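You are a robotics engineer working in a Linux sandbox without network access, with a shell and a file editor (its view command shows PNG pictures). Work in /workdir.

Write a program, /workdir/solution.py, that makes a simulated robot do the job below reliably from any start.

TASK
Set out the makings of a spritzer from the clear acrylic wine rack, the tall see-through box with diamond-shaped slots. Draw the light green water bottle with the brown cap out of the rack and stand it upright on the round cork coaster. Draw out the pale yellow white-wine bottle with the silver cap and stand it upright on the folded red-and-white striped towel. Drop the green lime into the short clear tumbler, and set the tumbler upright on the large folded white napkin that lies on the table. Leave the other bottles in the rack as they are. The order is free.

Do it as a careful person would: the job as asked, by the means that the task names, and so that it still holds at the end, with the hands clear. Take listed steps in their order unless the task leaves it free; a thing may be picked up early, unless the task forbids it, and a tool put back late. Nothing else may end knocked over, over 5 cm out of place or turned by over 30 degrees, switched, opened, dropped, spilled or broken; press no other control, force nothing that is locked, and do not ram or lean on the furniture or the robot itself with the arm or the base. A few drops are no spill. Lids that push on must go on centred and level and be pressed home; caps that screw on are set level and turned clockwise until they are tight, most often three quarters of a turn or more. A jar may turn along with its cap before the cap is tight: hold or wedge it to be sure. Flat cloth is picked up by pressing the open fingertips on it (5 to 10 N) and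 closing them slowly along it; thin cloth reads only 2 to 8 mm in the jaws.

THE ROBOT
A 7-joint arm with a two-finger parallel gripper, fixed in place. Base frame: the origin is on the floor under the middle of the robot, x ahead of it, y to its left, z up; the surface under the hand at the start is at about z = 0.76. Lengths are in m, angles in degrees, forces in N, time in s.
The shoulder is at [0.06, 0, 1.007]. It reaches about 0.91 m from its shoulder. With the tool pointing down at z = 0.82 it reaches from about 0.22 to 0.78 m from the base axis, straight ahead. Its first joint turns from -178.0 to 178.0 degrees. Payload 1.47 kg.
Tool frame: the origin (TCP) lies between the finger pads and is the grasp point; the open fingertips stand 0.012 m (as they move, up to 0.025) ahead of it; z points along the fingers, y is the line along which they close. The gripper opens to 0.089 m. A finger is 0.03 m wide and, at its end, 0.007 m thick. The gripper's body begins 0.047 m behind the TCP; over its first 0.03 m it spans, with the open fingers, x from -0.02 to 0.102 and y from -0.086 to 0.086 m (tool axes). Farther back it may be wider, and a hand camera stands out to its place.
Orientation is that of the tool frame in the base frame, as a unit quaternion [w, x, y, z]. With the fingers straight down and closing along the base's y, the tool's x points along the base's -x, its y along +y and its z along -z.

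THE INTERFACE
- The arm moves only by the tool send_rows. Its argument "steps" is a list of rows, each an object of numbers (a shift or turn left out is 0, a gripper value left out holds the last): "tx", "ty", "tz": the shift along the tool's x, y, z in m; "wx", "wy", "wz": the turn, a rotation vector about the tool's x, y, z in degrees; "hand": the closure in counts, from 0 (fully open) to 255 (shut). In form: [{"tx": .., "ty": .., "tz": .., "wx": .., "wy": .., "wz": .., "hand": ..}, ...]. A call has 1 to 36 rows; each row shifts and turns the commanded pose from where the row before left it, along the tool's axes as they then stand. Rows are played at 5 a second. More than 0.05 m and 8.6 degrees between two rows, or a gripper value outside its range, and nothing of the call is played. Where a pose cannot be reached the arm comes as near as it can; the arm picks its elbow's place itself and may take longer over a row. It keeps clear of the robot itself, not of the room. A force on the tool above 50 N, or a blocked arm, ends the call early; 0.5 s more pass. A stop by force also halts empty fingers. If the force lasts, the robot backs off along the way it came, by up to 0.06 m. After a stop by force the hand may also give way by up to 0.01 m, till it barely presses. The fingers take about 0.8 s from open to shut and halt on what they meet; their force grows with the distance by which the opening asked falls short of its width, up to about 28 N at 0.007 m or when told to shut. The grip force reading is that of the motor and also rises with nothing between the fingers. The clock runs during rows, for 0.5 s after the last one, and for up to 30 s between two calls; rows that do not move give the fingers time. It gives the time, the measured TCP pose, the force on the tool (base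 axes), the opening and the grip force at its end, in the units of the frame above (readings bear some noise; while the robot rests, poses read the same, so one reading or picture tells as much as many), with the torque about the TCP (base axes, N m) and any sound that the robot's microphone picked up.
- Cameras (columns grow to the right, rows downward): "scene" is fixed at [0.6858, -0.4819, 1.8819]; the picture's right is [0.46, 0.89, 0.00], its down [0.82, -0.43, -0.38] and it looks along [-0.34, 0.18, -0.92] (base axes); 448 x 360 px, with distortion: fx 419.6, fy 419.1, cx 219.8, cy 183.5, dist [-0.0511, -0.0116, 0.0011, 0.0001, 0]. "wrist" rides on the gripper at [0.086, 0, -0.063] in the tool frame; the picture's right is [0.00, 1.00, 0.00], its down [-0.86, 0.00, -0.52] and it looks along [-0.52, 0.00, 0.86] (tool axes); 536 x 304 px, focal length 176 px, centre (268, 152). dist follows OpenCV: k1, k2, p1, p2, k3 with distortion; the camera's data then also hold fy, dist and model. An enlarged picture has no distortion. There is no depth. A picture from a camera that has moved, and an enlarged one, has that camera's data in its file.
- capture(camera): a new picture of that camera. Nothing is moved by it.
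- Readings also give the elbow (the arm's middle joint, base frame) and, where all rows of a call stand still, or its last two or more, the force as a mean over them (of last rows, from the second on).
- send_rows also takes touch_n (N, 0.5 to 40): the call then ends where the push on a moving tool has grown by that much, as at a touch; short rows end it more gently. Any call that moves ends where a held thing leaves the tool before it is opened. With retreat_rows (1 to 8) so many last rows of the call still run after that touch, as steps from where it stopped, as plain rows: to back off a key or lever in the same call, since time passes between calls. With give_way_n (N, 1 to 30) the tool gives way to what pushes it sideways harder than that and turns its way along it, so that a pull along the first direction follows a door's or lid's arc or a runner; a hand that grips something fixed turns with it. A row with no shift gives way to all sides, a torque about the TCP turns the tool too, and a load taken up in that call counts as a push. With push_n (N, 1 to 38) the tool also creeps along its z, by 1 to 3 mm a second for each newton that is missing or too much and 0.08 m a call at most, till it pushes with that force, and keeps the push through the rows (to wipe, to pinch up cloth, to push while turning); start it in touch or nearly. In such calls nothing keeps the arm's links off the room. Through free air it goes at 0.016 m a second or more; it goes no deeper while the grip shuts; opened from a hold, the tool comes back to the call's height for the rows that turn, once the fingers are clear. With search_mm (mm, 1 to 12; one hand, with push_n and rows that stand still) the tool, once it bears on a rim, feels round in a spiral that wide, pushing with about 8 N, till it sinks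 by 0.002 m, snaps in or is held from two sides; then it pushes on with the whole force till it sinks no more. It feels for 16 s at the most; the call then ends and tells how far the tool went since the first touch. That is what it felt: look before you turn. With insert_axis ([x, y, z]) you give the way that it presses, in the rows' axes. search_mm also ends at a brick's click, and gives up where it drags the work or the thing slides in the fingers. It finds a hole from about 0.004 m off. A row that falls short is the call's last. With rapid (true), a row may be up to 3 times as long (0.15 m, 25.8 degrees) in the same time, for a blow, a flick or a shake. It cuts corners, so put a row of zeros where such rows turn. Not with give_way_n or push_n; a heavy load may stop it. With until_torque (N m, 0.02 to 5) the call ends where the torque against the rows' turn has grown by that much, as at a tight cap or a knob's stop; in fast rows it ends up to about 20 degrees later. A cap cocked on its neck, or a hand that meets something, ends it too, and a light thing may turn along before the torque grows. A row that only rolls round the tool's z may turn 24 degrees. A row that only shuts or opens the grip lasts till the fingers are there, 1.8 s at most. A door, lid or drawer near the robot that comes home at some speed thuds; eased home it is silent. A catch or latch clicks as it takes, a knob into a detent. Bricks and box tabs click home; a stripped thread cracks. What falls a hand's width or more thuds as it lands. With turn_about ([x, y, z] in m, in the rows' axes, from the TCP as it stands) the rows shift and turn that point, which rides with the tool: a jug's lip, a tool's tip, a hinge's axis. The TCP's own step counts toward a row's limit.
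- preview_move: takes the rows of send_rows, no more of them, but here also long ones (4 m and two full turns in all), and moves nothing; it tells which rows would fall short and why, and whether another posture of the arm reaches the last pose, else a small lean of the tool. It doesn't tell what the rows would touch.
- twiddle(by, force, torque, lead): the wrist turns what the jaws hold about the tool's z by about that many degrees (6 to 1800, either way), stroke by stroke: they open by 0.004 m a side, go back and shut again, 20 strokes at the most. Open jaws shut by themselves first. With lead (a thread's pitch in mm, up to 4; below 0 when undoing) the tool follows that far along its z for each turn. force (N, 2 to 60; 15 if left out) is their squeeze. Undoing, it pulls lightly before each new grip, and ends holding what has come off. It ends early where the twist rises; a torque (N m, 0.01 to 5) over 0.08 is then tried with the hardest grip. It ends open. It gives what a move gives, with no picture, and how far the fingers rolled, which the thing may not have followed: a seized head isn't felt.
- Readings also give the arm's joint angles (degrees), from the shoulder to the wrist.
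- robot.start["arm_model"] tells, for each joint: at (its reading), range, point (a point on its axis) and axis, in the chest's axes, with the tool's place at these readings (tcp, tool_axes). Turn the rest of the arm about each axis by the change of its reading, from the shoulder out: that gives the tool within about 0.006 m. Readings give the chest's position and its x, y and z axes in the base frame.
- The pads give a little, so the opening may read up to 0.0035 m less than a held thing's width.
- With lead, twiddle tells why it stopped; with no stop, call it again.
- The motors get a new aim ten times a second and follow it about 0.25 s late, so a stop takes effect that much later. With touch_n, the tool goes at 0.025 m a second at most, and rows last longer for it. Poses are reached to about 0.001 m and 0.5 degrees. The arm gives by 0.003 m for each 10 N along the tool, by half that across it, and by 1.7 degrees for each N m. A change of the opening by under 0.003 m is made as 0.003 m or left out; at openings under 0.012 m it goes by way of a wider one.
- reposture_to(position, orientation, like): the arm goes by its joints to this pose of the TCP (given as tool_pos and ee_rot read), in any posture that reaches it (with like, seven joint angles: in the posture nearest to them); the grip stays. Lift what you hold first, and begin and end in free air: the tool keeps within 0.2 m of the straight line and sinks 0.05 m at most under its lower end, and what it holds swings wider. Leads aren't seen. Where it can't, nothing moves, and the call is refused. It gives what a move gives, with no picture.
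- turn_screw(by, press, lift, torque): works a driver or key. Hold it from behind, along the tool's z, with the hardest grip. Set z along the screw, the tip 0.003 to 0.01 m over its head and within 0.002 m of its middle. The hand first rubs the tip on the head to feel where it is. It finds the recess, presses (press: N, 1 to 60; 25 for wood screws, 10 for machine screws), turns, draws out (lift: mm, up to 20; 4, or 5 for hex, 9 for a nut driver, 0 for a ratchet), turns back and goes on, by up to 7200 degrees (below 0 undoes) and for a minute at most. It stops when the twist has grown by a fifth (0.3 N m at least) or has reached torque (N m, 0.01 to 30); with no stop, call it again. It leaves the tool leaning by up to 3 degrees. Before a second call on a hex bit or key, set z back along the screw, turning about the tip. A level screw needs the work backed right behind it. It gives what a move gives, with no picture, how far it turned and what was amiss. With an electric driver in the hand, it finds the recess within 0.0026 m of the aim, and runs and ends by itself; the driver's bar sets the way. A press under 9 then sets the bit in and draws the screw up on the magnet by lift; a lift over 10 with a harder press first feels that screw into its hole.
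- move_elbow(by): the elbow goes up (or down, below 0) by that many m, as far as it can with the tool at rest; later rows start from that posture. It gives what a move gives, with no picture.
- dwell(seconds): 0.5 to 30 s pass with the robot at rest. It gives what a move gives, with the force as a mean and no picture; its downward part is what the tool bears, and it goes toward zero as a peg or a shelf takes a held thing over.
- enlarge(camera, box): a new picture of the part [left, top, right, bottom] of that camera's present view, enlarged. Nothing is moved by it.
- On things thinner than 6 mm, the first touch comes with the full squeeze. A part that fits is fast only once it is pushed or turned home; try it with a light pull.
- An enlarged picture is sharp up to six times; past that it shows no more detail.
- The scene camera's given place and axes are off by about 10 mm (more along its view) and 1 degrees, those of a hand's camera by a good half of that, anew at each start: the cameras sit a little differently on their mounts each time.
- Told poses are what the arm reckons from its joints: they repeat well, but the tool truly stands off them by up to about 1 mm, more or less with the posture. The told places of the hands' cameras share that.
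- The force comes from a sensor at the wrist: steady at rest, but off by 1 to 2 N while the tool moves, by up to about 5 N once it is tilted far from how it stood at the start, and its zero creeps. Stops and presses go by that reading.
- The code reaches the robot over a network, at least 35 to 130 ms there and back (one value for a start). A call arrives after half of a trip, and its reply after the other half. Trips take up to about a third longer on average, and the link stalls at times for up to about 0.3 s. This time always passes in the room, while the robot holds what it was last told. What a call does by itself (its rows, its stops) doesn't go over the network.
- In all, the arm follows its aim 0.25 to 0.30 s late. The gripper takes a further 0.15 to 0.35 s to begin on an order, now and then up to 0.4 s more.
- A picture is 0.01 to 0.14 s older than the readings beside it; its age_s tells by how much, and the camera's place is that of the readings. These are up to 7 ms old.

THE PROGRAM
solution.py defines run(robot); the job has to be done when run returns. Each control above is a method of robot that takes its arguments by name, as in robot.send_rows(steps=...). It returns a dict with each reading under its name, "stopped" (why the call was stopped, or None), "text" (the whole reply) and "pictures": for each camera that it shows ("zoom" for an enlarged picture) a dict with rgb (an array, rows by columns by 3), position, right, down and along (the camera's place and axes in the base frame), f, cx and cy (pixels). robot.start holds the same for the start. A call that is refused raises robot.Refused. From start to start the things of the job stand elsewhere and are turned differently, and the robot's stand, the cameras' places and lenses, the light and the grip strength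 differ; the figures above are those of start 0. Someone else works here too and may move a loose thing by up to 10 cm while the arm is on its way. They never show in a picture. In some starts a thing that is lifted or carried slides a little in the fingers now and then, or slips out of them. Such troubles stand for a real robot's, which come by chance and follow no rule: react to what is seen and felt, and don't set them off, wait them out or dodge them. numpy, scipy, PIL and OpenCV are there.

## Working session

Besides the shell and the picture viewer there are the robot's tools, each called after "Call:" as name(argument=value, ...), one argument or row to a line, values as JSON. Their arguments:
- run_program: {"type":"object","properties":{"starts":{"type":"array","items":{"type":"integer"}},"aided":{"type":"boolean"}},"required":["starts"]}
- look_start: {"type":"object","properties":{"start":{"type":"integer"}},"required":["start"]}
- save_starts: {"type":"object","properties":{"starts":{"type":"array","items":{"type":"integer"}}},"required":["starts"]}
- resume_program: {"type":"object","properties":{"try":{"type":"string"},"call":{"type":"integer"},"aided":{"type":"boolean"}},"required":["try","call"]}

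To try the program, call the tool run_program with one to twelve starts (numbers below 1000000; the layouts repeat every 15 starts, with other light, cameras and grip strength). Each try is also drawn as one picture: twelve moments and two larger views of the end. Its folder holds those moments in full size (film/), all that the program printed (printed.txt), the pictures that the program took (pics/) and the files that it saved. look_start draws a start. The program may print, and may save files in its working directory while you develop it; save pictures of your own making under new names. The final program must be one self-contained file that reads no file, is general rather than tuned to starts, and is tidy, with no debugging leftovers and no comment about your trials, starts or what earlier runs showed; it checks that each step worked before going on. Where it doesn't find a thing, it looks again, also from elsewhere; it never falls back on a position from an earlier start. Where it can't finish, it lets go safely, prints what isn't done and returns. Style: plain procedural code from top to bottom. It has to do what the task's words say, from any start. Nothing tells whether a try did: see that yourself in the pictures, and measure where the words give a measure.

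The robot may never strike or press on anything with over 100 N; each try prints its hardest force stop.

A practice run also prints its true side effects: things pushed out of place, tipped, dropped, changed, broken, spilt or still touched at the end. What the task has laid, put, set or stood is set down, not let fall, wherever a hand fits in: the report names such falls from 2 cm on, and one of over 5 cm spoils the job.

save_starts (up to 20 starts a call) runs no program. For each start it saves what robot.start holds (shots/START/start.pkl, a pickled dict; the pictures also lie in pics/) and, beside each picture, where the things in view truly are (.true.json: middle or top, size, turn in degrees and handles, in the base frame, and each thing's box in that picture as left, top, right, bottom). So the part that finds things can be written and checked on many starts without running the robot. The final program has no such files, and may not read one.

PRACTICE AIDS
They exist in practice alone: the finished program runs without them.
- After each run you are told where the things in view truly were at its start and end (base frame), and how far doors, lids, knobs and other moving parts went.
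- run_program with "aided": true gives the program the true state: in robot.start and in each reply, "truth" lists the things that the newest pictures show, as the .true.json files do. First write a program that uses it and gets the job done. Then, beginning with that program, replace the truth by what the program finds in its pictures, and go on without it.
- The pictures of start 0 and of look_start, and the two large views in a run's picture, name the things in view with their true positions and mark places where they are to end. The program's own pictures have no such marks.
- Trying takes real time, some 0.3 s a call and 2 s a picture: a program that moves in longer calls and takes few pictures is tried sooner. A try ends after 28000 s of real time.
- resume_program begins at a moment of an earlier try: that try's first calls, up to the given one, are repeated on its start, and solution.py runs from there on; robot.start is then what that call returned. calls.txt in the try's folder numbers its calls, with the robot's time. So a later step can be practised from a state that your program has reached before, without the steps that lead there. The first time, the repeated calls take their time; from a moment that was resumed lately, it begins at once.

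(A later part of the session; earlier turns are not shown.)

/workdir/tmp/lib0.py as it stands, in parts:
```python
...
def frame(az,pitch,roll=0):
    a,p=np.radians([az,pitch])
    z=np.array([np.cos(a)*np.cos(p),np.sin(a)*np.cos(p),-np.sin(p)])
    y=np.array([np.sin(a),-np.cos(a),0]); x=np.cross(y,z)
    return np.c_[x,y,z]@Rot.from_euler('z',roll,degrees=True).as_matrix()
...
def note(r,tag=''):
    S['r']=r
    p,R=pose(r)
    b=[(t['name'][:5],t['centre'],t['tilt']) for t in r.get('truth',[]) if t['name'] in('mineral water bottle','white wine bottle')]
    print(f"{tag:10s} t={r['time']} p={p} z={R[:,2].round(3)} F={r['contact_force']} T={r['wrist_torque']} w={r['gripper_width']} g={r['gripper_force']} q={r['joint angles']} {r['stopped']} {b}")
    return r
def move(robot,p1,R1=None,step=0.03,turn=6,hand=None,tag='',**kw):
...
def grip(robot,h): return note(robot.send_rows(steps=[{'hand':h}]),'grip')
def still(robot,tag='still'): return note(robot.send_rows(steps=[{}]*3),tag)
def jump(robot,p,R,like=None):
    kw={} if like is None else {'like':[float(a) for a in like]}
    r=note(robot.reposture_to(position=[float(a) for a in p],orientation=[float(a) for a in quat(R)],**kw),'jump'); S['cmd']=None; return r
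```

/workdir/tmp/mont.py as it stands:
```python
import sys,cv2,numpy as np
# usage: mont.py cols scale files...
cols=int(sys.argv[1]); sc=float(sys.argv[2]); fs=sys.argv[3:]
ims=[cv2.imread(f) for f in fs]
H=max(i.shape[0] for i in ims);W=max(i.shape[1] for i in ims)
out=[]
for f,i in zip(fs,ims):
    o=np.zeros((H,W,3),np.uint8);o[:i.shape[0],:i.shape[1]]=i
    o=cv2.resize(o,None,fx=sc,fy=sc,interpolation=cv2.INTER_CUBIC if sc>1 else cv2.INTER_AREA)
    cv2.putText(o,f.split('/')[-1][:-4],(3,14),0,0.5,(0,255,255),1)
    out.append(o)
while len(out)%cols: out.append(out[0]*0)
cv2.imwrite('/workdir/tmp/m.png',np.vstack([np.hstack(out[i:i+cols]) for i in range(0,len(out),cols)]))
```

```bash
cd /workdir && grep -v "^\[{" runs/004_start0/printed.txt | grep -E "^(still|grip|jump)" | sed -e "s/None//; s/'miner', //; s/'white', //" | cut -c1-235; python3 tmp/mont.py 3 1 $(ls runs/004_start0/pics/*.png | sed -n 3,20p)
```

```text
jump       t=5.0 p=[ 0.4388 -0.4803  1.1271] z=[ 0.706 -0.708  0.   ] F=[-0.1, -0.5, -0.3] T=[-0.02, -0.03, 0.08] w=0.0887 g=0.1 q=[-122.2, 62.0, 98.3, 133.1, 17.1, -55.9, -74.2]  [([0.613, -0.654, 1.128], 91), ([0.722, -0.547, 1.128],
still      t=8.7 p=[ 0.5352 -0.575   1.1271] z=[ 0.706 -0.708  0.   ] F=[0.1, -0.6, -0.6] T=[-0.06, -0.06, 0.06] w=0.0887 g=0.2 q=[-98.7, 63.8, 84.9, 100.6, 15.8, -44.4, -77.1]  [([0.613, -0.654, 1.128], 91), ([0.722, -0.547, 1.128], 9
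grip       t=10.4 p=[ 0.5346 -0.5756  1.1272] z=[ 0.704 -0.71  -0.   ] F=[-1.9, -1.7, -0.4] T=[-0.05, -0.07, 0.06] w=0.0319 g=28.0 q=[-98.8, 63.8, 84.9, 100.6, 15.8, -44.4, -77.1]  [([0.613, -0.654, 1.128], 91), ([0.722, -0.547, 1.128]
still      t=11.7 p=[ 0.5346 -0.5756  1.1272] z=[ 0.706 -0.708  0.   ] F=[-2.2, -1.9, -0.2] T=[-0.04, -0.04, 0.06] w=0.0319 g=27.2 q=[-98.8, 63.8, 84.9, 100.6, 15.8, -44.4, -77.1]  [([0.613, -0.654, 1.128], 91), ([0.723, -0.547, 1.128]
still      t=13.8 p=[ 0.5352 -0.5751  1.1293] z=[ 0.705 -0.709 -0.002] F=[-0.2, -0.3, -4.5] T=[-0.01, -0.01, -0.05] w=0.0319 g=27.6 q=[-98.6, 63.3, 84.9, 100.4, 16.4, -44.4, -77.1]  [([0.613, -0.654, 1.129], 90), ([0.723, -0.547, 1.128
still      t=16.0 p=[ 0.5352 -0.5755  1.1323] z=[ 0.707 -0.708 -0.001] F=[0.3, -0.9, -4.5] T=[-0.03, -0.03, -0.01] w=0.0319 g=27.5 q=[-98.6, 62.9, 84.9, 100.1, 16.8, -44.0, -77.1]  [([0.614, -0.654, 1.13], 89), ([0.723, -0.547, 1.128],
still      t=18.1 p=[ 0.5357 -0.5754  1.1358] z=[ 0.704 -0.71  -0.   ] F=[1.2, -2.4, -4.9] T=[-0.04, -0.06, 0.01] w=0.0319 g=27.7 q=[-98.5, 62.3, 84.9, 99.9, 17.2, -43.8, -77.1]  [([0.614, -0.654, 1.132], 89), ([0.722, -0.547, 1.128], 
still      t=20.3 p=[ 0.5354 -0.5759  1.1411] z=[ 0.707 -0.708 -0.001] F=[1.5, -1.9, -4.9] T=[-0.03, -0.03, 0.0] w=0.0319 g=28.0 q=[-98.6, 61.5, 84.9, 99.6, 18.0, -43.3, -77.1]  [([0.614, -0.654, 1.135], 87), ([0.722, -0.547, 1.128], 9
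still      t=22.6 p=[ 0.5348 -0.5743  1.1303] z=[ 0.706 -0.708  0.001] F=[-1.9, 1.3, -3.6] T=[-0.15, -0.13, -0.05] w=0.0319 g=27.9 q=[-98.7, 63.1, 84.6, 100.7, 15.7, -44.5, -76.3]  [([0.613, -0.653, 1.129], 90), ([0.723, -0.547, 1.128]
still      t=25.1 p=[ 0.5145 -0.5547  1.1301] z=[ 0.707 -0.707 -0.001] F=[1.8, -2.1, -5.0] T=[-0.06, -0.07, 0.0] w=0.0319 g=27.2 q=[-104.0, 62.8, 88.0, 108.3, 16.3, -47.3, -76.6]  [([0.593, -0.633, 1.129], 90), ([0.722, -0.547, 1.128],
still      t=27.7 p=[ 0.4932 -0.5327  1.1299] z=[ 0.706 -0.708  0.   ] F=[1.8, -2.4, -4.7] T=[-0.1, -0.1, 0.0] w=0.0319 g=27.9 q=[-109.3, 61.8, 90.4, 115.9, 16.0, -50.2, -74.9]  [([0.571, -0.612, 1.129], 90), ([0.722, -0.547, 1.128], 9
still      t=30.3 p=[ 0.4719 -0.512   1.1303] z=[ 0.706 -0.708  0.   ] F=[0.6, -0.9, -4.4] T=[-0.08, -0.07, -0.03] w=0.0319 g=27.9 q=[-114.4, 61.9, 93.8, 122.8, 16.7, -52.7, -75.2]  [([0.55, -0.591, 1.129], 90), ([0.722, -0.547, 1.128]
still      t=32.8 p=[ 0.4508 -0.4908  1.13  ] z=[ 0.706 -0.708  0.   ] F=[1.2, -1.4, -4.2] T=[-0.03, -0.06, -0.01] w=0.0319 g=28.1 q=[-119.6, 61.1, 96.6, 129.5, 17.1, -54.6, -73.8]  [([0.529, -0.569, 1.129], 90), ([0.722, -0.547, 1.128
still      t=35.4 p=[ 0.4296 -0.4694  1.13  ] z=[ 0.705 -0.709  0.001] F=[0.4, -1.0, -4.2] T=[-0.07, -0.05, 0.03] w=0.0319 g=27.7 q=[-124.8, 60.6, 99.7, 136.0, 17.6, -56.4, -72.7]  [([0.508, -0.548, 1.129], 90), ([0.722, -0.547, 1.128]
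grip       t=41.9 p=[ 0.5352 -0.5749  1.1268] z=[ 0.708 -0.706 -0.   ] F=[0.2, -0.3, -0.4] T=[-0.04, -0.05, 0.01] w=0.0887 g=0.0 q=[-98.9, 64.3, 85.4, 100.6, 15.7, -44.4, -77.7]  [([0.613, -0.654, 1.128], 91), ([0.722, -0.547, 1.128], 
still      t=48.1 p=[ 0.6364 -0.4597  1.1268] z=[ 0.707 -0.707 -0.001] F=[0.3, -0.3, -0.4] T=[-0.03, -0.04, 0.01] w=0.0887 g=0.1 q=[-78.2, 61.2, 80.7, 96.6, 21.2, -58.7, -77.0]  [([0.613, -0.654, 1.128], 91), ([0.722, -0.547, 1.128], 9
grip       t=49.8 p=[ 0.6358 -0.4605  1.1271] z=[ 0.707 -0.707  0.001] F=[-0.9, -2.3, 0.0] T=[-0.05, -0.05, -0.05] w=0.0316 g=27.2 q=[-78.2, 61.2, 80.7, 96.5, 21.2, -58.8, -77.0]  [([0.613, -0.654, 1.128], 91), ([0.722, -0.547, 1.128],
still      t=51.1 p=[ 0.6359 -0.4605  1.1271] z=[ 0.707 -0.707 -0.001] F=[-1.3, -2.6, -0.2] T=[-0.06, -0.06, -0.02] w=0.0316 g=27.7 q=[-78.2, 61.2, 80.7, 96.5, 21.2, -58.8, -77.0]  [([0.613, -0.654, 1.128], 91), ([0.723, -0.547, 1.128]
still      t=53.2 p=[ 0.6368 -0.4601  1.1292] z=[ 0.705 -0.709  0.001] F=[0.8, -1.0, -5.1] T=[-0.01, -0.04, -0.11] w=0.0316 g=27.7 q=[-78.0, 60.9, 80.7, 96.2, 21.7, -58.7, -77.2]  [([0.613, -0.654, 1.128], 91), ([0.723, -0.547, 1.129],
still      t=55.3 p=[ 0.6368 -0.4606  1.1322] z=[ 0.707 -0.707  0.001] F=[0.3, -1.1, -5.0] T=[-0.05, -0.05, -0.03] w=0.0316 g=27.4 q=[-78.0, 60.5, 80.8, 96.0, 22.1, -58.4, -77.3]  [([0.613, -0.654, 1.128], 91), ([0.723, -0.547, 1.13], 
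still      t=57.5 p=[ 0.6364 -0.4612  1.136 ] z=[ 0.709 -0.705 -0.001] F=[2.0, -2.4, -5.4] T=[-0.02, -0.05, 0.04] w=0.0316 g=27.1 q=[-78.2, 60.0, 80.9, 95.8, 22.6, -57.9, -77.5]  [([0.613, -0.654, 1.128], 91), ([0.723, -0.548, 1.132], 
still      t=59.6 p=[ 0.6367 -0.4607  1.1405] z=[ 0.707 -0.707 -0.001] F=[1.6, -2.3, -5.5] T=[-0.03, -0.06, 0.03] w=0.0316 g=27.1 q=[-78.0, 59.4, 81.0, 95.5, 23.4, -57.7, -77.7]  [([0.613, -0.654, 1.128], 91), ([0.723, -0.547, 1.134], 
still      t=61.8 p=[ 0.636  -0.4592  1.1295] z=[ 0.707 -0.707  0.002] F=[-1.2, 0.7, -4.5] T=[-0.06, -0.1, -0.03] w=0.0316 g=27.2 q=[-78.1, 60.4, 80.3, 96.6, 21.5, -58.6, -76.4]  [([0.613, -0.654, 1.128], 91), ([0.722, -0.546, 1.129], 
still      t=64.3 p=[ 0.6153 -0.4392  1.1296] z=[ 0.709 -0.705  0.   ] F=[2.3, -2.5, -5.6] T=[-0.09, -0.11, -0.01] w=0.0316 g=27.6 q=[-82.5, 59.4, 83.3, 104.4, 21.8, -62.4, -75.6]  [([0.613, -0.654, 1.128], 91), ([0.702, -0.526, 1.129]
still      t=66.9 p=[ 0.5941 -0.4178  1.1298] z=[ 0.71  -0.705  0.001] F=[1.4, -1.6, -5.2] T=[-0.07, -0.1, 0.01] w=0.0316 g=27.6 q=[-86.6, 58.6, 86.5, 111.8, 22.2, -66.3, -74.8]  [([0.613, -0.654, 1.128], 91), ([0.68, -0.505, 1.129], 9
still      t=69.4 p=[ 0.5729 -0.3968  1.1297] z=[ 0.709 -0.705  0.001] F=[0.7, -0.6, -4.9] T=[-0.07, -0.12, 0.03] w=0.0316 g=27.3 q=[-90.3, 57.1, 88.8, 118.8, 22.9, -69.6, -73.0]  [([0.613, -0.654, 1.128], 91), ([0.659, -0.483, 1.129],
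still      t=72.0 p=[ 0.5512 -0.3754  1.1295] z=[ 0.71  -0.705  0.001] F=[0.5, -0.5, -4.6] T=[-0.04, -0.06, 0.06] w=0.0316 g=27.1 q=[-93.9, 56.6, 92.2, 125.2, 23.9, -73.2, -72.4]  [([0.613, -0.654, 1.128], 91), ([0.638, -0.462, 1.129],
still      t=74.5 p=[ 0.5303 -0.3548  1.1295] z=[ 0.708 -0.706  0.002] F=[1.4, -1.6, -4.9] T=[-0.12, -0.11, 0.06] w=0.0316 g=27.8 q=[-97.3, 55.4, 95.0, 131.4, 25.1, -76.3, -70.9]  [([0.613, -0.654, 1.128], 91), ([0.617, -0.441, 1.129],
```

View /workdir/tmp/m.png

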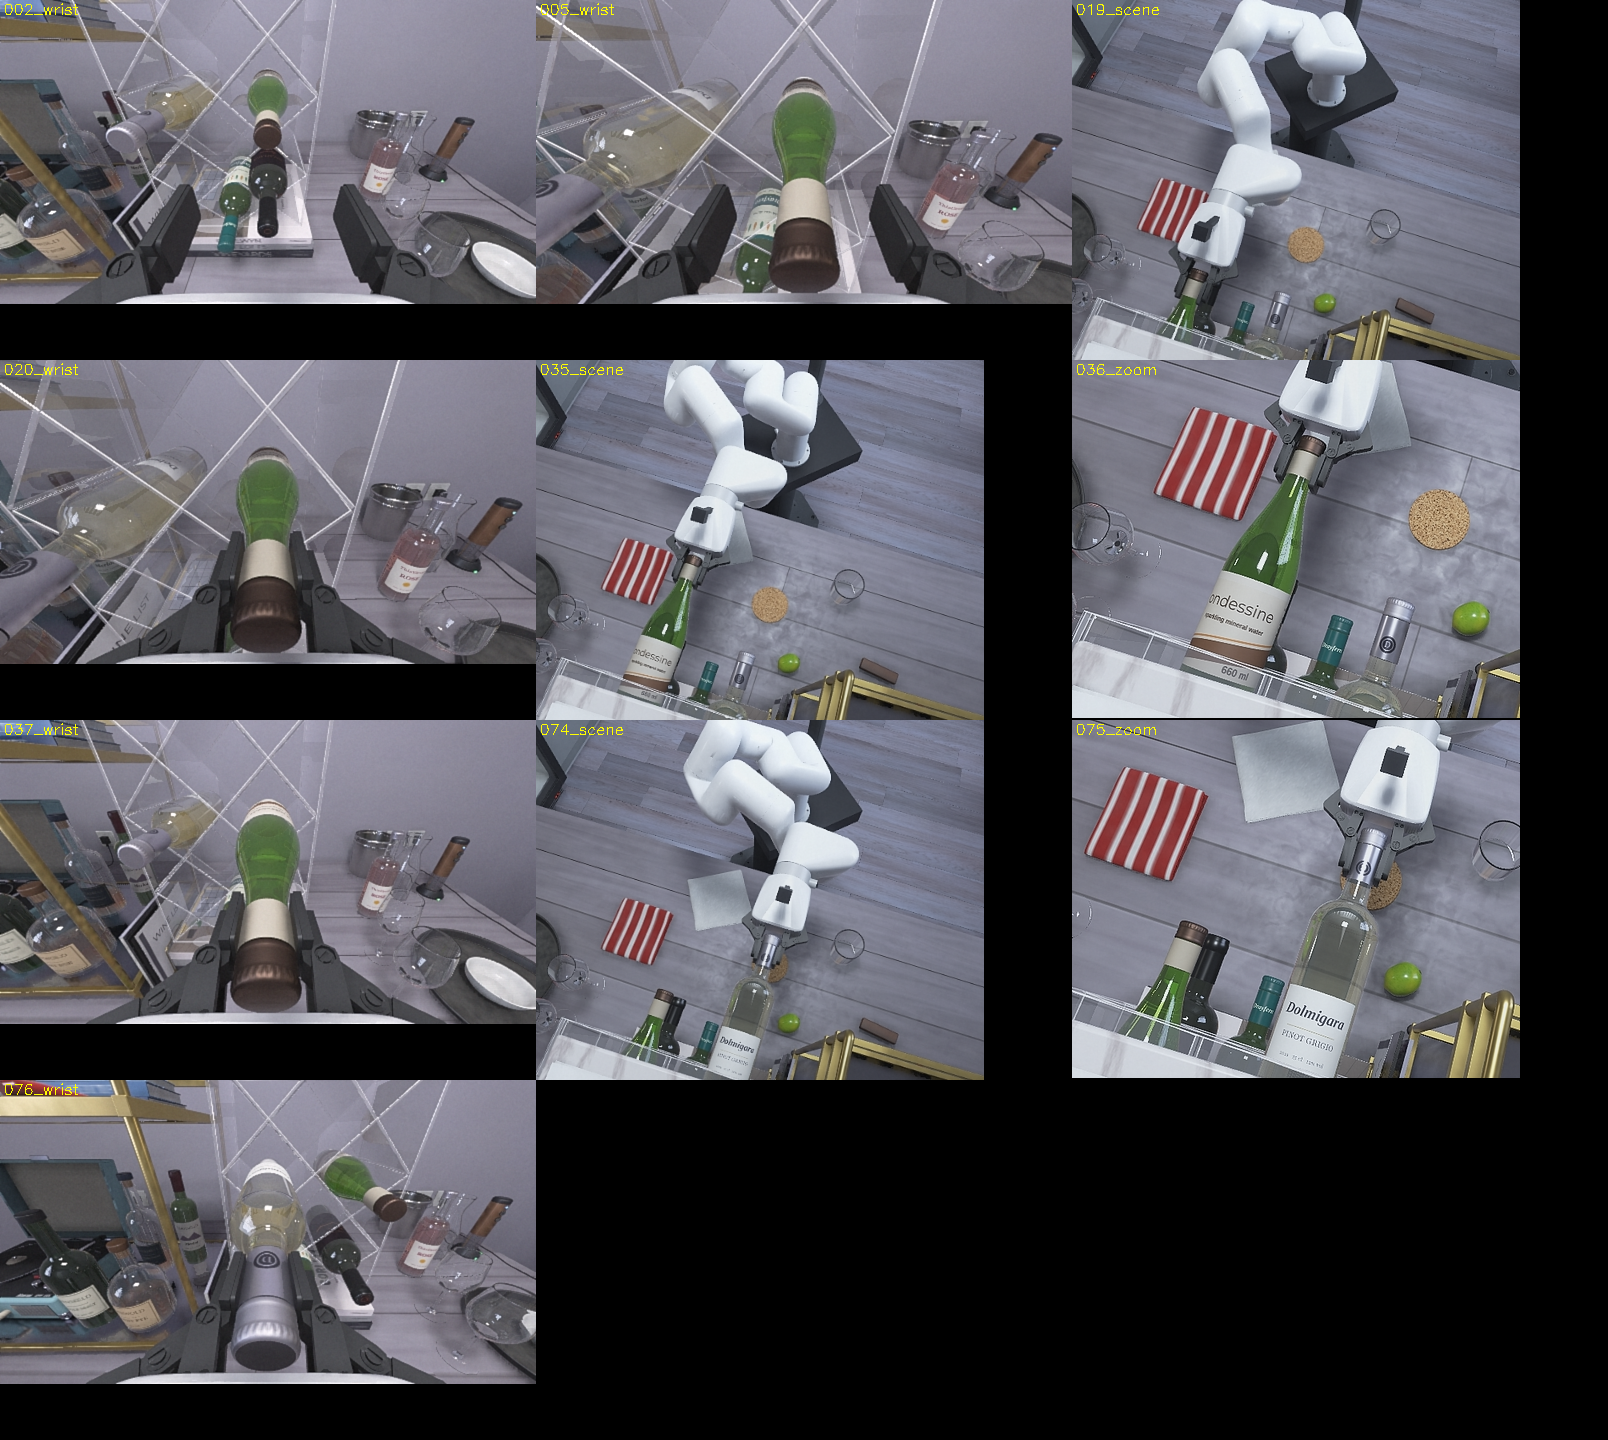

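```bash
cd /workdir && cat tmp/lib0.py > solution.py; cat >> solution.py <<'EOF'
def run(robot):
    note(robot.start)
    u=np.array([.7071,-.7071,0]); v=np.array([.7071,.7071,0])
    P=lambda a,b,c: a*u+b*v+c*Z
    R=frame(-45,0,90)
    jump(robot,P(0.65,-0.029,1.127),R,like=[-122.2, 62.0, 98.3, 133.1, 17.1, -55.9, 16])
    for vv,uu in ((-0.029,0.788),(0.124,0.780)):
        move(robot,P(0.68,vv,1.127),R)
        move(robot,P(uu,vv,1.127),R,step=0.02)
        still(robot)
        grip(robot,255); still(robot)
        for dz in (0.004,0.008,0.012,0.016,0.020,0.025,0.03):
            move(robot,P(uu,vv,1.127+dz),R,tag='lift'); still(robot)
        move(robot,P(uu,vv,1.127+0.016),R,tag='lift')
        for pit in (2,4,6,8,10):
            move(robot,P(uu,vv,1.127+0.016),frame(-45,-pit,90),tag='lift'); still(robot)
        robot.dwell(seconds=5)
        robot.capture(camera='wrist'); still(robot)
        move(robot,P(uu,vv,1.127),R,step=0.005,turn=2)
        grip(robot,0)
        move(robot,P(0.68,vv,1.127),R)
    print('\n'*1+'.'*1500)
EOF
```

```text
(no output)
```

Call:
run_program(
  starts=[0],
  aided=true,
)

```text
start 0: the program ran to its end; ended at 107 s after 73 calls; force stops 0; side effects: none; picture: runs/005_start0/film.png
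truly, at the start (base frame, m): mineral water bottle middle [0.613, -0.654, 1.128], turned 45.0 degrees; coaster middle [0.484, -0.302, 0.763], turned 50.0 degrees; lime middle [0.646, -0.335, 0.783], turned 84.0 degrees; tumbler middle [0.546, -0.106, 0.806], turned 64.0 degrees; folded napkin middle [0.248, -0.342, 0.763], turned 165.0 degrees; white wine bottle middle [0.722, -0.547, 1.128], turned 45.0 degrees; folded tea towel middle [0.232, -0.589, 0.768], turned -135.0 degrees
truly, at the end (base frame, m): mineral water bottle middle [0.613, -0.655, 1.128], turned 45.0 degrees; coaster middle [0.484, -0.302, 0.763], turned 50.0 degrees; lime middle [0.646, -0.335, 0.783], turned 84.0 degrees; tumbler middle [0.546, -0.106, 0.806], turned 64.0 degrees; folded napkin middle [0.248, -0.342, 0.763], turned 165.0 degrees; white wine bottle middle [0.723, -0.548, 1.128], turned 45.0 degrees; folded tea towel middle [0.232, -0.589, 0.768], turned -135.0 degrees; screw cap middle [0.62, -0.445, 1.127], turned 45.0 degrees; screw cap middle [0.519, -0.56, 1.127], turned 45.0 degrees; foil capsule middle [0.523, -0.565, 0.979], turned 45.0 degrees; screw cap middle [0.579, -0.512, 0.9], turned 45.0 degrees; acrylic wine rack middle [0.703, -0.636, 1.072], turned -135.0 degrees; bottle opener middle [0.866, -0.336, 1.247], turned -60.0 degrees; black-labelled wine bottle middle [0.612, -0.653, 0.979], turned 45.0 degrees; marble board middle [0.692, -0.653, 1.312], turned -133.0 degrees; booklet middle [0.774, -0.451, 0.855], turned -45.0 degrees
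4] z=[ 0.706 -0.701  0.102] F=[-0.2, -0.1, -3.3] T=[0.78, 0.8, -0.01] w=0.0348 g=26.6 q=[-77.4, 63.8, 79.3, 95.5, 11.6, -60.2, 17.6] None [('miner', [0.613, -0.655, 1.128], 91), ('white', [0.72, -0.546, 1.134], 88)]
           t=102.9 p=[ 0.6388 -0.4631  1.1279] z=[ 0.709 -0.705  0.022] F=[-0.9, 0.8, -1.1] T=[0.39, 0.36, 0.03] w=0.0287 g=27.2 q=[-77.6, 61.4, 79.5, 95.8, 19.2, -58.5, 14.9] None [('miner', [0.613, -0.655, 1.128], 91), ('white', [0.722, -0.548, 1.128], 90)]
grip       t=105.6 p=[ 0.6389 -0.4637  1.1287] z=[ 0.708 -0.706  0.035] F=[0.1, -0.3, 0.0] T=[-0.01, -0.01, 0.02] w=0.0887 g=0.1 q=[-77.5, 61.9, 79.3, 95.7, 17.6, -58.8, 15.7] None [('miner', [0.613, -0.655, 1.128], 91), ('white', [0.723, -0.548, 1.128], 90)]
           t=107.0 p=[ 0.5683 -0.3934  1.125 ] z=[ 0.708 -0.706  0.035] F=[0.1, -0.5, -0.4] T=[-0.03, -0.04, 0.05] w=0.0887 g=0.1 q=[-90.4, 57.7, 87.3, 120.6, 19.1, -71.6, 19.9] None [('miner', [0.613, -0.655, 1.128], 91), ('white', [0.723, -0.548, 1.128], 90)]

.........................................................................................................................................................................................................................................................................................................................................................................................................................................................................................................................................................................................................................................................................................................................................................................................................................................................................................................................................................................................................................................................................................................................................................................................................................................................................................................................................................................................................................................................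...................................................................................................
```

```bash
cd /workdir && grep -v "^\[{" runs/005_start0/printed.txt | grep -E "^(still|grip|jump)" | sed -e "s/None//; s/'miner', //; s/'white', //; s/q=\[[^]]*\]//" | cut -c1-235; python3 tmp/mont.py 2 1 $(ls runs/005_start0/pics/*.png | sed -n 3,20p)
```

```text
jump       t=5.2 p=[ 0.4389 -0.4803  1.1269] z=[ 0.708 -0.706 -0.005] F=[0.1, -0.1, -0.6] T=[-0.06, -0.06, 0.01] w=0.0887 g=0.1   [([0.613, -0.654, 1.128], 91), ([0.722, -0.547, 1.128], 90)]
still      t=9.5 p=[ 0.5369 -0.5777  1.1276] z=[ 0.707 -0.707  0.004] F=[-0.1, -0.5, -0.5] T=[-0.05, -0.06, 0.08] w=0.0887 g=0.0   [([0.613, -0.654, 1.128], 91), ([0.722, -0.547, 1.128], 90)]
grip       t=11.9 p=[ 0.5369 -0.5777  1.1274] z=[ 0.707 -0.707  0.001] F=[-0.2, -0.3, -0.5] T=[-0.04, -0.01, 0.08] w=0.0313 g=28.2   [([0.613, -0.654, 1.128], 90), ([0.722, -0.547, 1.128], 90)]
still      t=13.2 p=[ 0.5369 -0.5777  1.1277] z=[ 0.708 -0.706  0.   ] F=[-0.3, -0.1, -0.8] T=[-0.01, -0.02, 0.09] w=0.0313 g=28.1   [([0.613, -0.654, 1.128], 90), ([0.722, -0.547, 1.128], 90)]
still      t=15.4 p=[ 0.5369 -0.5783  1.1316] z=[ 0.708 -0.706 -0.002] F=[0.6, -0.8, -5.4] T=[0.11, 0.11, 0.05] w=0.0313 g=28.7   [([0.613, -0.655, 1.13], 89), ([0.722, -0.547, 1.128], 90)]
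still      t=17.5 p=[ 0.5371 -0.5783  1.1351] z=[ 0.709 -0.705 -0.005] F=[0.5, -0.5, -5.6] T=[0.18, 0.16, 0.03] w=0.0313 g=27.9   [([0.614, -0.655, 1.133], 88), ([0.722, -0.547, 1.128], 90)]
still      t=19.7 p=[ 0.537  -0.5776  1.1394] z=[ 0.707 -0.707 -0.01 ] F=[0.6, -1.3, -6.9] T=[0.24, 0.24, 0.03] w=0.0313 g=27.6   [([0.613, -0.655, 1.135], 87), ([0.722, -0.547, 1.128], 90)]
still      t=21.8 p=[ 0.5371 -0.5782  1.1421] z=[ 0.707 -0.707 -0.021] F=[0.6, -0.9, -7.9] T=[0.53, 0.52, 0.03] w=0.0313 g=27.6   [([0.614, -0.655, 1.137], 87), ([0.722, -0.547, 1.128], 90)]
still      t=24.0 p=[ 0.5357 -0.5776  1.1461] z=[ 0.708 -0.706 -0.035] F=[0.2, -0.4, -9.8] T=[0.87, 0.83, 0.09] w=0.0313 g=27.3   [([0.612, -0.654, 1.139], 86), ([0.722, -0.547, 1.128], 90)]
still      t=26.1 p=[ 0.5357 -0.5778  1.1501] z=[ 0.706 -0.706 -0.045] F=[-0.2, -0.5, -11.4] T=[1.08, 1.07, 0.08] w=0.0316 g=27.8   [([0.612, -0.654, 1.141], 85), ([0.722, -0.547, 1.128], 90)]
still      t=30.0 p=[ 0.537  -0.5774  1.1579] z=[ 0.706 -0.708  0.003] F=[0.2, -0.1, -11.2] T=[1.13, 1.12, -0.02] w=0.0319 g=27.1   [([0.614, -0.654, 1.153], 87), ([0.722, -0.547, 1.128], 90)]
still      t=34.2 p=[ 0.5366 -0.5774  1.1439] z=[ 0.705 -0.708  0.038] F=[-0.1, -0.4, -11.1] T=[1.05, 1.02, 0.09] w=0.0319 g=27.5   [([0.614, -0.654, 1.143], 89), ([0.722, -0.547, 1.128], 90)]
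still      t=36.4 p=[ 0.5361 -0.5775  1.144 ] z=[ 0.702 -0.708  0.071] F=[0.2, -0.6, -11.4] T=[1.07, 1.06, 0.05] w=0.0319 g=28.4   [([0.613, -0.655, 1.146], 91), ([0.722, -0.547, 1.128], 90)]
still      t=39.0 p=[ 0.5372 -0.5777  1.1434] z=[ 0.701 -0.706  0.099] F=[0.0, 0.2, -11.1] T=[1.06, 1.05, 0.03] w=0.0325 g=27.9   [([0.614, -0.655, 1.149], 92), ([0.722, -0.547, 1.128], 90)]
still      t=41.1 p=[ 0.5369 -0.5779  1.1431] z=[ 0.7   -0.7    0.141] F=[0.0, -0.4, -11.4] T=[1.06, 1.06, 0.05] w=0.0325 g=27.1   [([0.614, -0.655, 1.153], 95), ([0.722, -0.547, 1.128], 90)]
still      t=44.8 p=[ 0.535  -0.5789  1.137 ] z=[ 0.7   -0.71   0.083] F=[0.2, -0.2, -5.1] T=[1.11, 1.09, 0.01] w=0.0328 g=27.6   [([0.611, -0.656, 1.139], 91), ([0.722, -0.547, 1.128], 90)]
still      t=51.8 p=[ 0.535  -0.5789  1.137 ] z=[ 0.7   -0.71   0.083] F=[0.4, -0.3, -5.2] T=[1.1, 1.08, 0.0] w=0.0328 g=27.4   [([0.611, -0.656, 1.139], 91), ([0.722, -0.547, 1.128], 90)]
grip       t=55.5 p=[ 0.5374 -0.577   1.1278] z=[ 0.704 -0.708  0.051] F=[0.3, -0.4, -0.4] T=[-0.04, -0.06, 0.03] w=0.0887 g=0.1   [([0.613, -0.654, 1.128], 91), ([0.722, -0.547, 1.128], 90)]
still      t=61.7 p=[ 0.6396 -0.4633  1.1282] z=[ 0.705 -0.707  0.052] F=[0.2, -0.6, -0.5] T=[-0.07, -0.06, 0.04] w=0.0887 g=0.1   [([0.613, -0.654, 1.128], 91), ([0.722, -0.547, 1.128], 90)]
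grip       t=64.2 p=[ 0.6395 -0.4634  1.1272] z=[ 0.705 -0.708  0.033] F=[-0.2, -0.2, -2.2] T=[0.39, 0.4, 0.03] w=0.0293 g=27.7   [([0.613, -0.654, 1.128], 91), ([0.722, -0.547, 1.128], 90)]
still      t=65.5 p=[ 0.6395 -0.4634  1.1272] z=[ 0.705 -0.708  0.033] F=[0.2, -0.3, -3.4] T=[0.49, 0.49, -0.01] w=0.0293 g=28.3   [([0.613, -0.654, 1.128], 91), ([0.722, -0.547, 1.128], 90)]
still      t=67.7 p=[ 0.6399 -0.4634  1.1309] z=[ 0.704 -0.71   0.019] F=[0.3, -1.0, -9.5] T=[0.73, 0.73, 0.02] w=0.0293 g=27.4   [([0.613, -0.654, 1.128], 91), ([0.723, -0.548, 1.129], 89)]
still      t=69.8 p=[ 0.6399 -0.4634  1.1342] z=[ 0.706 -0.708  0.009] F=[0.3, -0.6, -10.8] T=[1.04, 1.03, 0.0] w=0.0293 g=27.5   [([0.613, -0.654, 1.128], 91), ([0.723, -0.548, 1.131], 88)]
still      t=71.9 p=[ 0.6392 -0.4628  1.1379] z=[ 0.706 -0.708  0.002] F=[0.2, -0.2, -11.3] T=[1.08, 1.07, -0.01] w=0.0296 g=27.2   [([0.613, -0.654, 1.128], 91), ([0.722, -0.547, 1.133], 88)]
still      t=74.1 p=[ 0.6391 -0.4628  1.1419] z=[ 0.706 -0.708  0.002] F=[0.3, -0.4, -11.2] T=[1.09, 1.07, -0.01] w=0.0304 g=27.7   [([0.613, -0.654, 1.128], 91), ([0.721, -0.546, 1.136], 87)]
still      t=76.2 p=[ 0.6392 -0.4625  1.1454] z=[ 0.706 -0.708  0.002] F=[0.2, -0.6, -11.6] T=[1.13, 1.12, 0.03] w=0.0307 g=27.6   [([0.613, -0.654, 1.128], 91), ([0.721, -0.546, 1.138], 86)]
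still      t=78.6 p=[ 0.6392 -0.4624  1.1499] z=[ 0.706 -0.708 -0.   ] F=[0.0, -0.1, -11.6] T=[1.18, 1.16, -0.02] w=0.0316 g=27.3   [([0.613, -0.654, 1.128], 91), ([0.721, -0.545, 1.14], 85)]
still      t=81.2 p=[ 0.6383 -0.4618  1.154 ] z=[ 0.706 -0.708 -0.022] F=[-1.5, 1.3, -0.5] T=[0.45, 0.43, -0.01] w=0.0316 g=27.4   [([0.613, -0.654, 1.128], 91), ([0.72, -0.545, 1.142], 84)]
still      t=84.3 p=[ 0.64   -0.4637  1.1417] z=[ 0.708 -0.706  0.008] F=[0.3, -0.7, -5.1] T=[1.11, 1.1, -0.02] w=0.0304 g=27.3   [([0.613, -0.654, 1.128], 91), ([0.722, -0.547, 1.136], 87)]
still      t=86.4 p=[ 0.64   -0.4635  1.1408] z=[ 0.706 -0.707  0.036] F=[0.1, -0.5, -5.5] T=[1.16, 1.14, -0.01] w=0.0319 g=27.6   [([0.613, -0.654, 1.128], 91), ([0.722, -0.547, 1.135], 87)]
still      t=89.0 p=[ 0.6392 -0.4631  1.1403] z=[ 0.706 -0.706  0.05 ] F=[-1.6, 1.1, -0.6] T=[0.44, 0.44, 0.04] w=0.0325 g=26.9   [([0.613, -0.655, 1.128], 91), ([0.721, -0.546, 1.135], 87)]
still      t=91.9 p=[ 0.6387 -0.4639  1.138 ] z=[ 0.706 -0.703  0.085] F=[-0.4, 0.3, -1.4] T=[0.49, 0.48, -0.02] w=0.0336 g=26.8   [([0.613, -0.655, 1.128], 91), ([0.72, -0.546, 1.134], 87)]
still      t=94.7 p=[ 0.6391 -0.4641  1.1373] z=[ 0.705 -0.702  0.101] F=[-0.2, 0.0, -3.5] T=[0.8, 0.79, -0.03] w=0.0345 g=26.2   [([0.613, -0.655, 1.128], 91), ([0.72, -0.546, 1.134], 88)]
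still      t=101.6 p=[ 0.6391 -0.4641  1.1374] z=[ 0.706 -0.701  0.102] F=[-0.2, -0.1, -3.3] T=[0.78, 0.8, -0.01] w=0.0348 g=26.6   [([0.613, -0.655, 1.128], 91), ([0.72, -0.546, 1.134], 88)]
grip       t=105.6 p=[ 0.6389 -0.4637  1.1287] z=[ 0.708 -0.706  0.035] F=[0.1, -0.3, 0.0] T=[-0.01, -0.01, 0.02] w=0.0887 g=0.1   [([0.613, -0.655, 1.128], 91), ([0.723, -0.548, 1.128], 90)]
```

View /workdir/tmp/m.png

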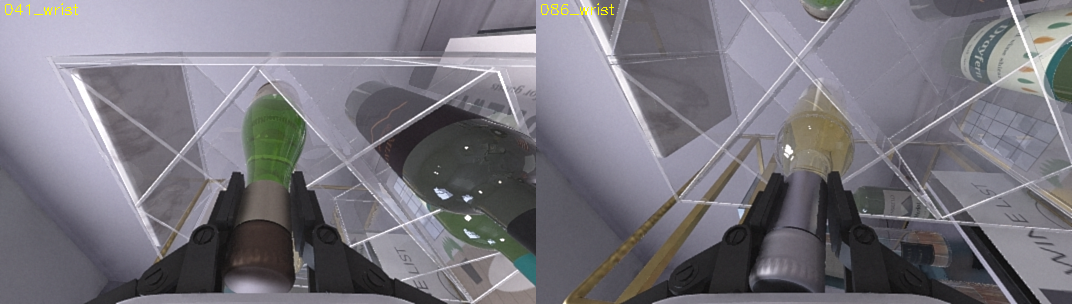

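```bash
cd /workdir && grep -v "^\[{" runs/005_start0/printed.txt | sed -e "s/None//; s/'miner', //; s/'white', //" | awk '{split($0,a,"t="); split(a[2],b," "); if ((b[1]>26 && b[1]<46) || (b[1]>77&&b[1]<92)) print}' | sed -e 's/\[(\[.*//' | cut -c1-260
```

```text
still      t=26.1 p=[ 0.5357 -0.5778  1.1501] z=[ 0.706 -0.706 -0.045] F=[-0.2, -0.5, -11.4] T=[1.08, 1.07, 0.08] w=0.0316 g=27.8 q=[-98.1, 56.2, 82.6, 97.9, 24.4, -39.9, 13.1]  
lift       t=27.9 p=[ 0.5364 -0.5773  1.1575] z=[ 0.704 -0.709 -0.046] F=[0.1, -0.5, -10.4] T=[1.06, 1.04, 0.06] w=0.0319 g=28.1 q=[-97.7, 54.8, 82.3, 97.1, 26.0, -39.4, 13.0]  
still      t=30.0 p=[ 0.537  -0.5774  1.1579] z=[ 0.706 -0.708  0.003] F=[0.2, -0.1, -11.2] T=[1.13, 1.12, -0.02] w=0.0319 g=27.1 q=[-98.0, 58.4, 83.8, 97.9, 19.8, -41.6, 14.7]  
lift       t=31.1 p=[ 0.5367 -0.5773  1.1462] z=[ 0.706 -0.708 -0.019] F=[-0.1, 0.3, -8.3] T=[0.79, 0.8, -0.11] w=0.0319 g=27.4 q=[-98.0, 58.3, 82.8, 98.6, 20.3, -41.6, 14.6]  
lift       t=32.7 p=[ 0.5362 -0.5778  1.1436] z=[ 0.701 -0.713  0.025] F=[-0.4, 0.0, -10.5] T=[1.13, 1.1, 0.02] w=0.0319 g=27.8 q=[-98.0, 62.6, 84.7, 99.1, 15.3, -44.2, 14.2]  
still      t=34.2 p=[ 0.5366 -0.5774  1.1439] z=[ 0.705 -0.708  0.038] F=[-0.1, -0.4, -11.1] T=[1.05, 1.02, 0.09] w=0.0319 g=27.5 q=[-98.2, 63.4, 84.9, 99.3, 13.5, -44.3, 14.8]  
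lift       t=35.1 p=[ 0.5363 -0.5772  1.1444] z=[ 0.701 -0.709  0.071] F=[0.4, -0.5, -10.8] T=[1.07, 1.07, 0.06] w=0.0319 g=27.3 q=[-98.0, 65.5, 85.3, 99.5, 9.7, -45.6, 15.4]  
still      t=36.4 p=[ 0.5361 -0.5775  1.144 ] z=[ 0.702 -0.708  0.071] F=[0.2, -0.6, -11.4] T=[1.07, 1.06, 0.05] w=0.0319 g=28.4 q=[-98.0, 65.5, 85.3, 99.5, 9.7, -45.6, 15.4]  
lift       t=37.4 p=[ 0.5366 -0.5773  1.1428] z=[ 0.708 -0.704  0.059] F=[0.8, -0.3, -11.3] T=[1.13, 1.13, -0.04] w=0.0325 g=28.3 q=[-98.3, 65.0, 85.2, 99.7, 10.5, -44.9, 15.5]  
still      t=39.0 p=[ 0.5372 -0.5777  1.1434] z=[ 0.701 -0.706  0.099] F=[0.0, 0.2, -11.1] T=[1.06, 1.05, 0.03] w=0.0325 g=27.9 q=[-97.8, 67.4, 85.4, 99.4, 6.1, -46.3, 16.4]  
lift       t=39.9 p=[ 0.5369 -0.5777  1.1429] z=[ 0.7   -0.7    0.141] F=[-0.1, -0.6, -11.5] T=[1.07, 1.1, 0.06] w=0.0325 g=27.7 q=[-97.7, 70.2, 85.8, 99.5, 0.9, -47.2, 17.4]  
still      t=41.1 p=[ 0.5369 -0.5779  1.1431] z=[ 0.7   -0.7    0.141] F=[0.0, -0.4, -11.4] T=[1.06, 1.06, 0.05] w=0.0325 g=27.1 q=[-97.7, 70.1, 85.8, 99.4, 1.0, -47.2, 17.4]  
lift       t=43.6 p=[ 0.535  -0.5791  1.1363] z=[ 0.701 -0.709  0.077] F=[-0.1, 0.0, -11.7] T=[1.06, 1.05, -0.01] w=0.0328 g=27.3 q=[-98.2, 66.7, 84.7, 100.0, 7.4, -46.1, 16.5] stopped in row 1: the held thing left the tool; the commanded pose is now the measu
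still      t=44.8 p=[ 0.535  -0.5789  1.137 ] z=[ 0.7   -0.71   0.083] F=[0.2, -0.2, -5.1] T=[1.11, 1.09, 0.01] w=0.0328 g=27.6 q=[-98.2, 66.8, 84.8, 99.9, 7.1, -46.2, 16.5]  
lift       t=77.3 p=[ 0.6393 -0.4624  1.1498] z=[ 0.706 -0.708 -0.   ] F=[0.1, -0.1, -11.3] T=[1.21, 1.19, -0.04] w=0.0316 g=27.1 q=[-77.3, 59.1, 81.6, 93.6, 24.8, -57.1, 11.0]  
still      t=78.6 p=[ 0.6392 -0.4624  1.1499] z=[ 0.706 -0.708 -0.   ] F=[0.0, -0.1, -11.6] T=[1.18, 1.16, -0.02] w=0.0316 g=27.3 q=[-77.3, 59.1, 81.6, 93.6, 24.7, -57.1, 11.0]  
lift       t=80.0 p=[ 0.6385 -0.462   1.1549] z=[ 0.706 -0.708 -0.019] F=[-1.3, 1.7, -1.3] T=[0.41, 0.38, -0.08] w=0.0319 g=27.0 q=[-77.2, 57.7, 81.7, 92.9, 27.8, -56.2, 9.7] stopped in row 1: the held thing left the tool; the commanded pose is now the measure
still      t=81.2 p=[ 0.6383 -0.4618  1.154 ] z=[ 0.706 -0.708 -0.022] F=[-1.5, 1.3, -0.5] T=[0.45, 0.43, -0.01] w=0.0316 g=27.4 q=[-77.3, 57.7, 81.7, 93.0, 27.9, -56.2, 9.7]  
lift       t=82.1 p=[ 0.64   -0.464   1.1432] z=[ 0.707 -0.707 -0.003] F=[-0.7, 0.6, -1.6] T=[0.5, 0.46, 0.05] w=0.0304 g=27.1 q=[-77.2, 59.4, 80.8, 93.7, 24.2, -56.9, 11.4]  
lift       t=83.0 p=[ 0.6399 -0.464   1.1411] z=[ 0.706 -0.708  0.01 ] F=[0.1, -0.5, -5.0] T=[0.96, 0.96, -0.01] w=0.0304 g=27.4 q=[-77.2, 60.1, 80.6, 94.2, 22.4, -57.5, 12.3]  
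still      t=84.3 p=[ 0.64   -0.4637  1.1417] z=[ 0.708 -0.706  0.008] F=[0.3, -0.7, -5.1] T=[1.11, 1.1, -0.02] w=0.0304 g=27.3 q=[-77.2, 59.9, 80.7, 94.1, 22.8, -57.4, 12.2]  
lift       t=85.1 p=[ 0.64   -0.4634  1.1406] z=[ 0.705 -0.708  0.037] F=[0.0, -0.4, -5.4] T=[1.17, 1.15, -0.05] w=0.0319 g=27.4 q=[-77.2, 61.2, 80.4, 94.7, 19.2, -58.4, 13.7]  
still      t=86.4 p=[ 0.64   -0.4635  1.1408] z=[ 0.706 -0.707  0.036] F=[0.1, -0.5, -5.5] T=[1.16, 1.14, -0.01] w=0.0319 g=27.6 q=[-77.3, 61.2, 80.4, 94.6, 19.2, -58.4, 13.7]  
lift       t=87.7 p=[ 0.6397 -0.4634  1.1419] z=[ 0.706 -0.706  0.05 ] F=[-1.3, 0.9, -1.2] T=[0.4, 0.38, -0.01] w=0.0328 g=26.7 q=[-77.3, 61.5, 80.2, 94.8, 17.8, -58.7, 14.4] stopped in row 1: the held thing left the tool; the commanded pose is now the measure
still      t=89.0 p=[ 0.6392 -0.4631  1.1403] z=[ 0.706 -0.706  0.05 ] F=[-1.6, 1.1, -0.6] T=[0.44, 0.44, 0.04] w=0.0325 g=26.9 q=[-77.4, 61.6, 80.2, 95.0, 17.7, -58.8, 14.5]  
lift       t=90.6 p=[ 0.639  -0.464   1.1397] z=[ 0.706 -0.703  0.082] F=[-0.4, 0.5, -1.6] T=[0.52, 0.48, 0.02] w=0.0339 g=27.8 q=[-77.5, 62.8, 79.9, 95.4, 14.2, -59.5, 16.3] stopped in row 1: the held thing left the tool; the commanded pose is now the measure
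still      t=91.9 p=[ 0.6387 -0.4639  1.138 ] z=[ 0.706 -0.703  0.085] F=[-0.4, 0.3, -1.4] T=[0.49, 0.48, -0.02] w=0.0336 g=26.8 q=[-77.5, 63.1, 79.8, 95.5, 13.7, -59.7, 16.5]  
```

```bash
cd /workdir && cat > tmp/kin2.py <<'EOF'
import numpy as np, re, sys, pickle
from scipy.spatial.transform import Rotation as Rot
np.set_printoptions(precision=1,suppress=True,linewidth=200)
OFF=np.array([[.06,0,1.007],[0,0,0],[0,0,.293],[.0525,0,0],[-.0775,0,.3425],[0,0,0],[-.076,0,.097]])
AX=np.array([[0,0,1],[0,1,0]]*4,float)[:7]
def fk(q):
    R=np.eye(3);p=np.zeros(3);A=[];P=[]
    for i in range(7):
        p=p+R@OFF[i];A.append(R@AX[i]);P.append(p);R=R@Rot.from_rotvec(AX[i]*q[i]).as_matrix()
    t=p+R@[0,0,.15];A=np.array(A);P=np.array(P)
    return t,R@np.diag([-1,-1,1.]),np.vstack([np.cross(A,t-P).T,A.T])
def track(q0,q1,n=30):
    p0,R0,_=fk(q0);p1,R1,_=fk(q1);rv=Rot.from_matrix(R1@R0.T).as_rotvec();q=q0.copy()
    for k in range(1,n+1):
        for it in range(2):
            p,R,J=fk(q)
            e=np.r_[p0+(p1-p0)*k/n-p,Rot.from_matrix(Rot.from_rotvec(rv*k/n).as_matrix()@R0@R.T).as_rotvec()]
            q=q+np.linalg.pinv(J)@e
    return q
if __name__=='__main__':
    L=[l for l in open(sys.argv[1]) if ' q=[' in l]
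    Q=[np.radians(eval(re.search(r'q=(\[[^]]*\])',l).group(1))) for l in L]
    for a,b,l in zip(Q,Q[1:],L[1:]):
        if np.abs(a-b).max()>0.2 and not l.startswith('jump'): print(np.degrees(b),np.degrees(track(a,b)-b))
EOF
python3 tmp/kin2.py runs/004_start0/printed.txt; python3 - <<'EOF'
import cv2
a=cv2.imread('/workdir/runs/004_start0/pics/036_zoom.png');b=cv2.imread('/workdir/runs/004_start0/pics/075_zoom.png');c=cv2.imread('/workdir/runs/003_start0/pics/001_zoom.png')
import numpy as np
cv2.imwrite('/workdir/tmp/m.png',np.hstack([cv2.resize(x,None,fx=3,fy=3,interpolation=cv2.INTER_CUBIC) for x in (a[0:230,140:320],b[0:230,220:400],c[110:340,80:400])]))
EOF
```

```text
[-98.7  63.8  84.9 100.5  15.8 -44.4 -77.1] [-0.   0.5  0.5 -0.1  0.2 -0.1 -0.8]
[-98.7  63.9  85.5 100.4  16.4 -44.6 -78. ] [ 0.  -0.7 -0.8  0.1 -0.3  0.2  1.2]
[-117.1   61.8   94.9  126.5   16.1  -53.7  -74.3] [ 0.   0.2  0.1 -0.   0.1 -0.  -0.3]
[-90.8  57.7  89.5 120.   22.8 -70.7 -73.3] [ 0.   0.1  0.1 -0.  -0.  -0.  -0.1]
[-78.2  61.2  80.7  96.5  21.2 -58.7 -77. ] [-0.1  0.4  0.4 -0.1 -0.1 -0.1 -0.5]
```

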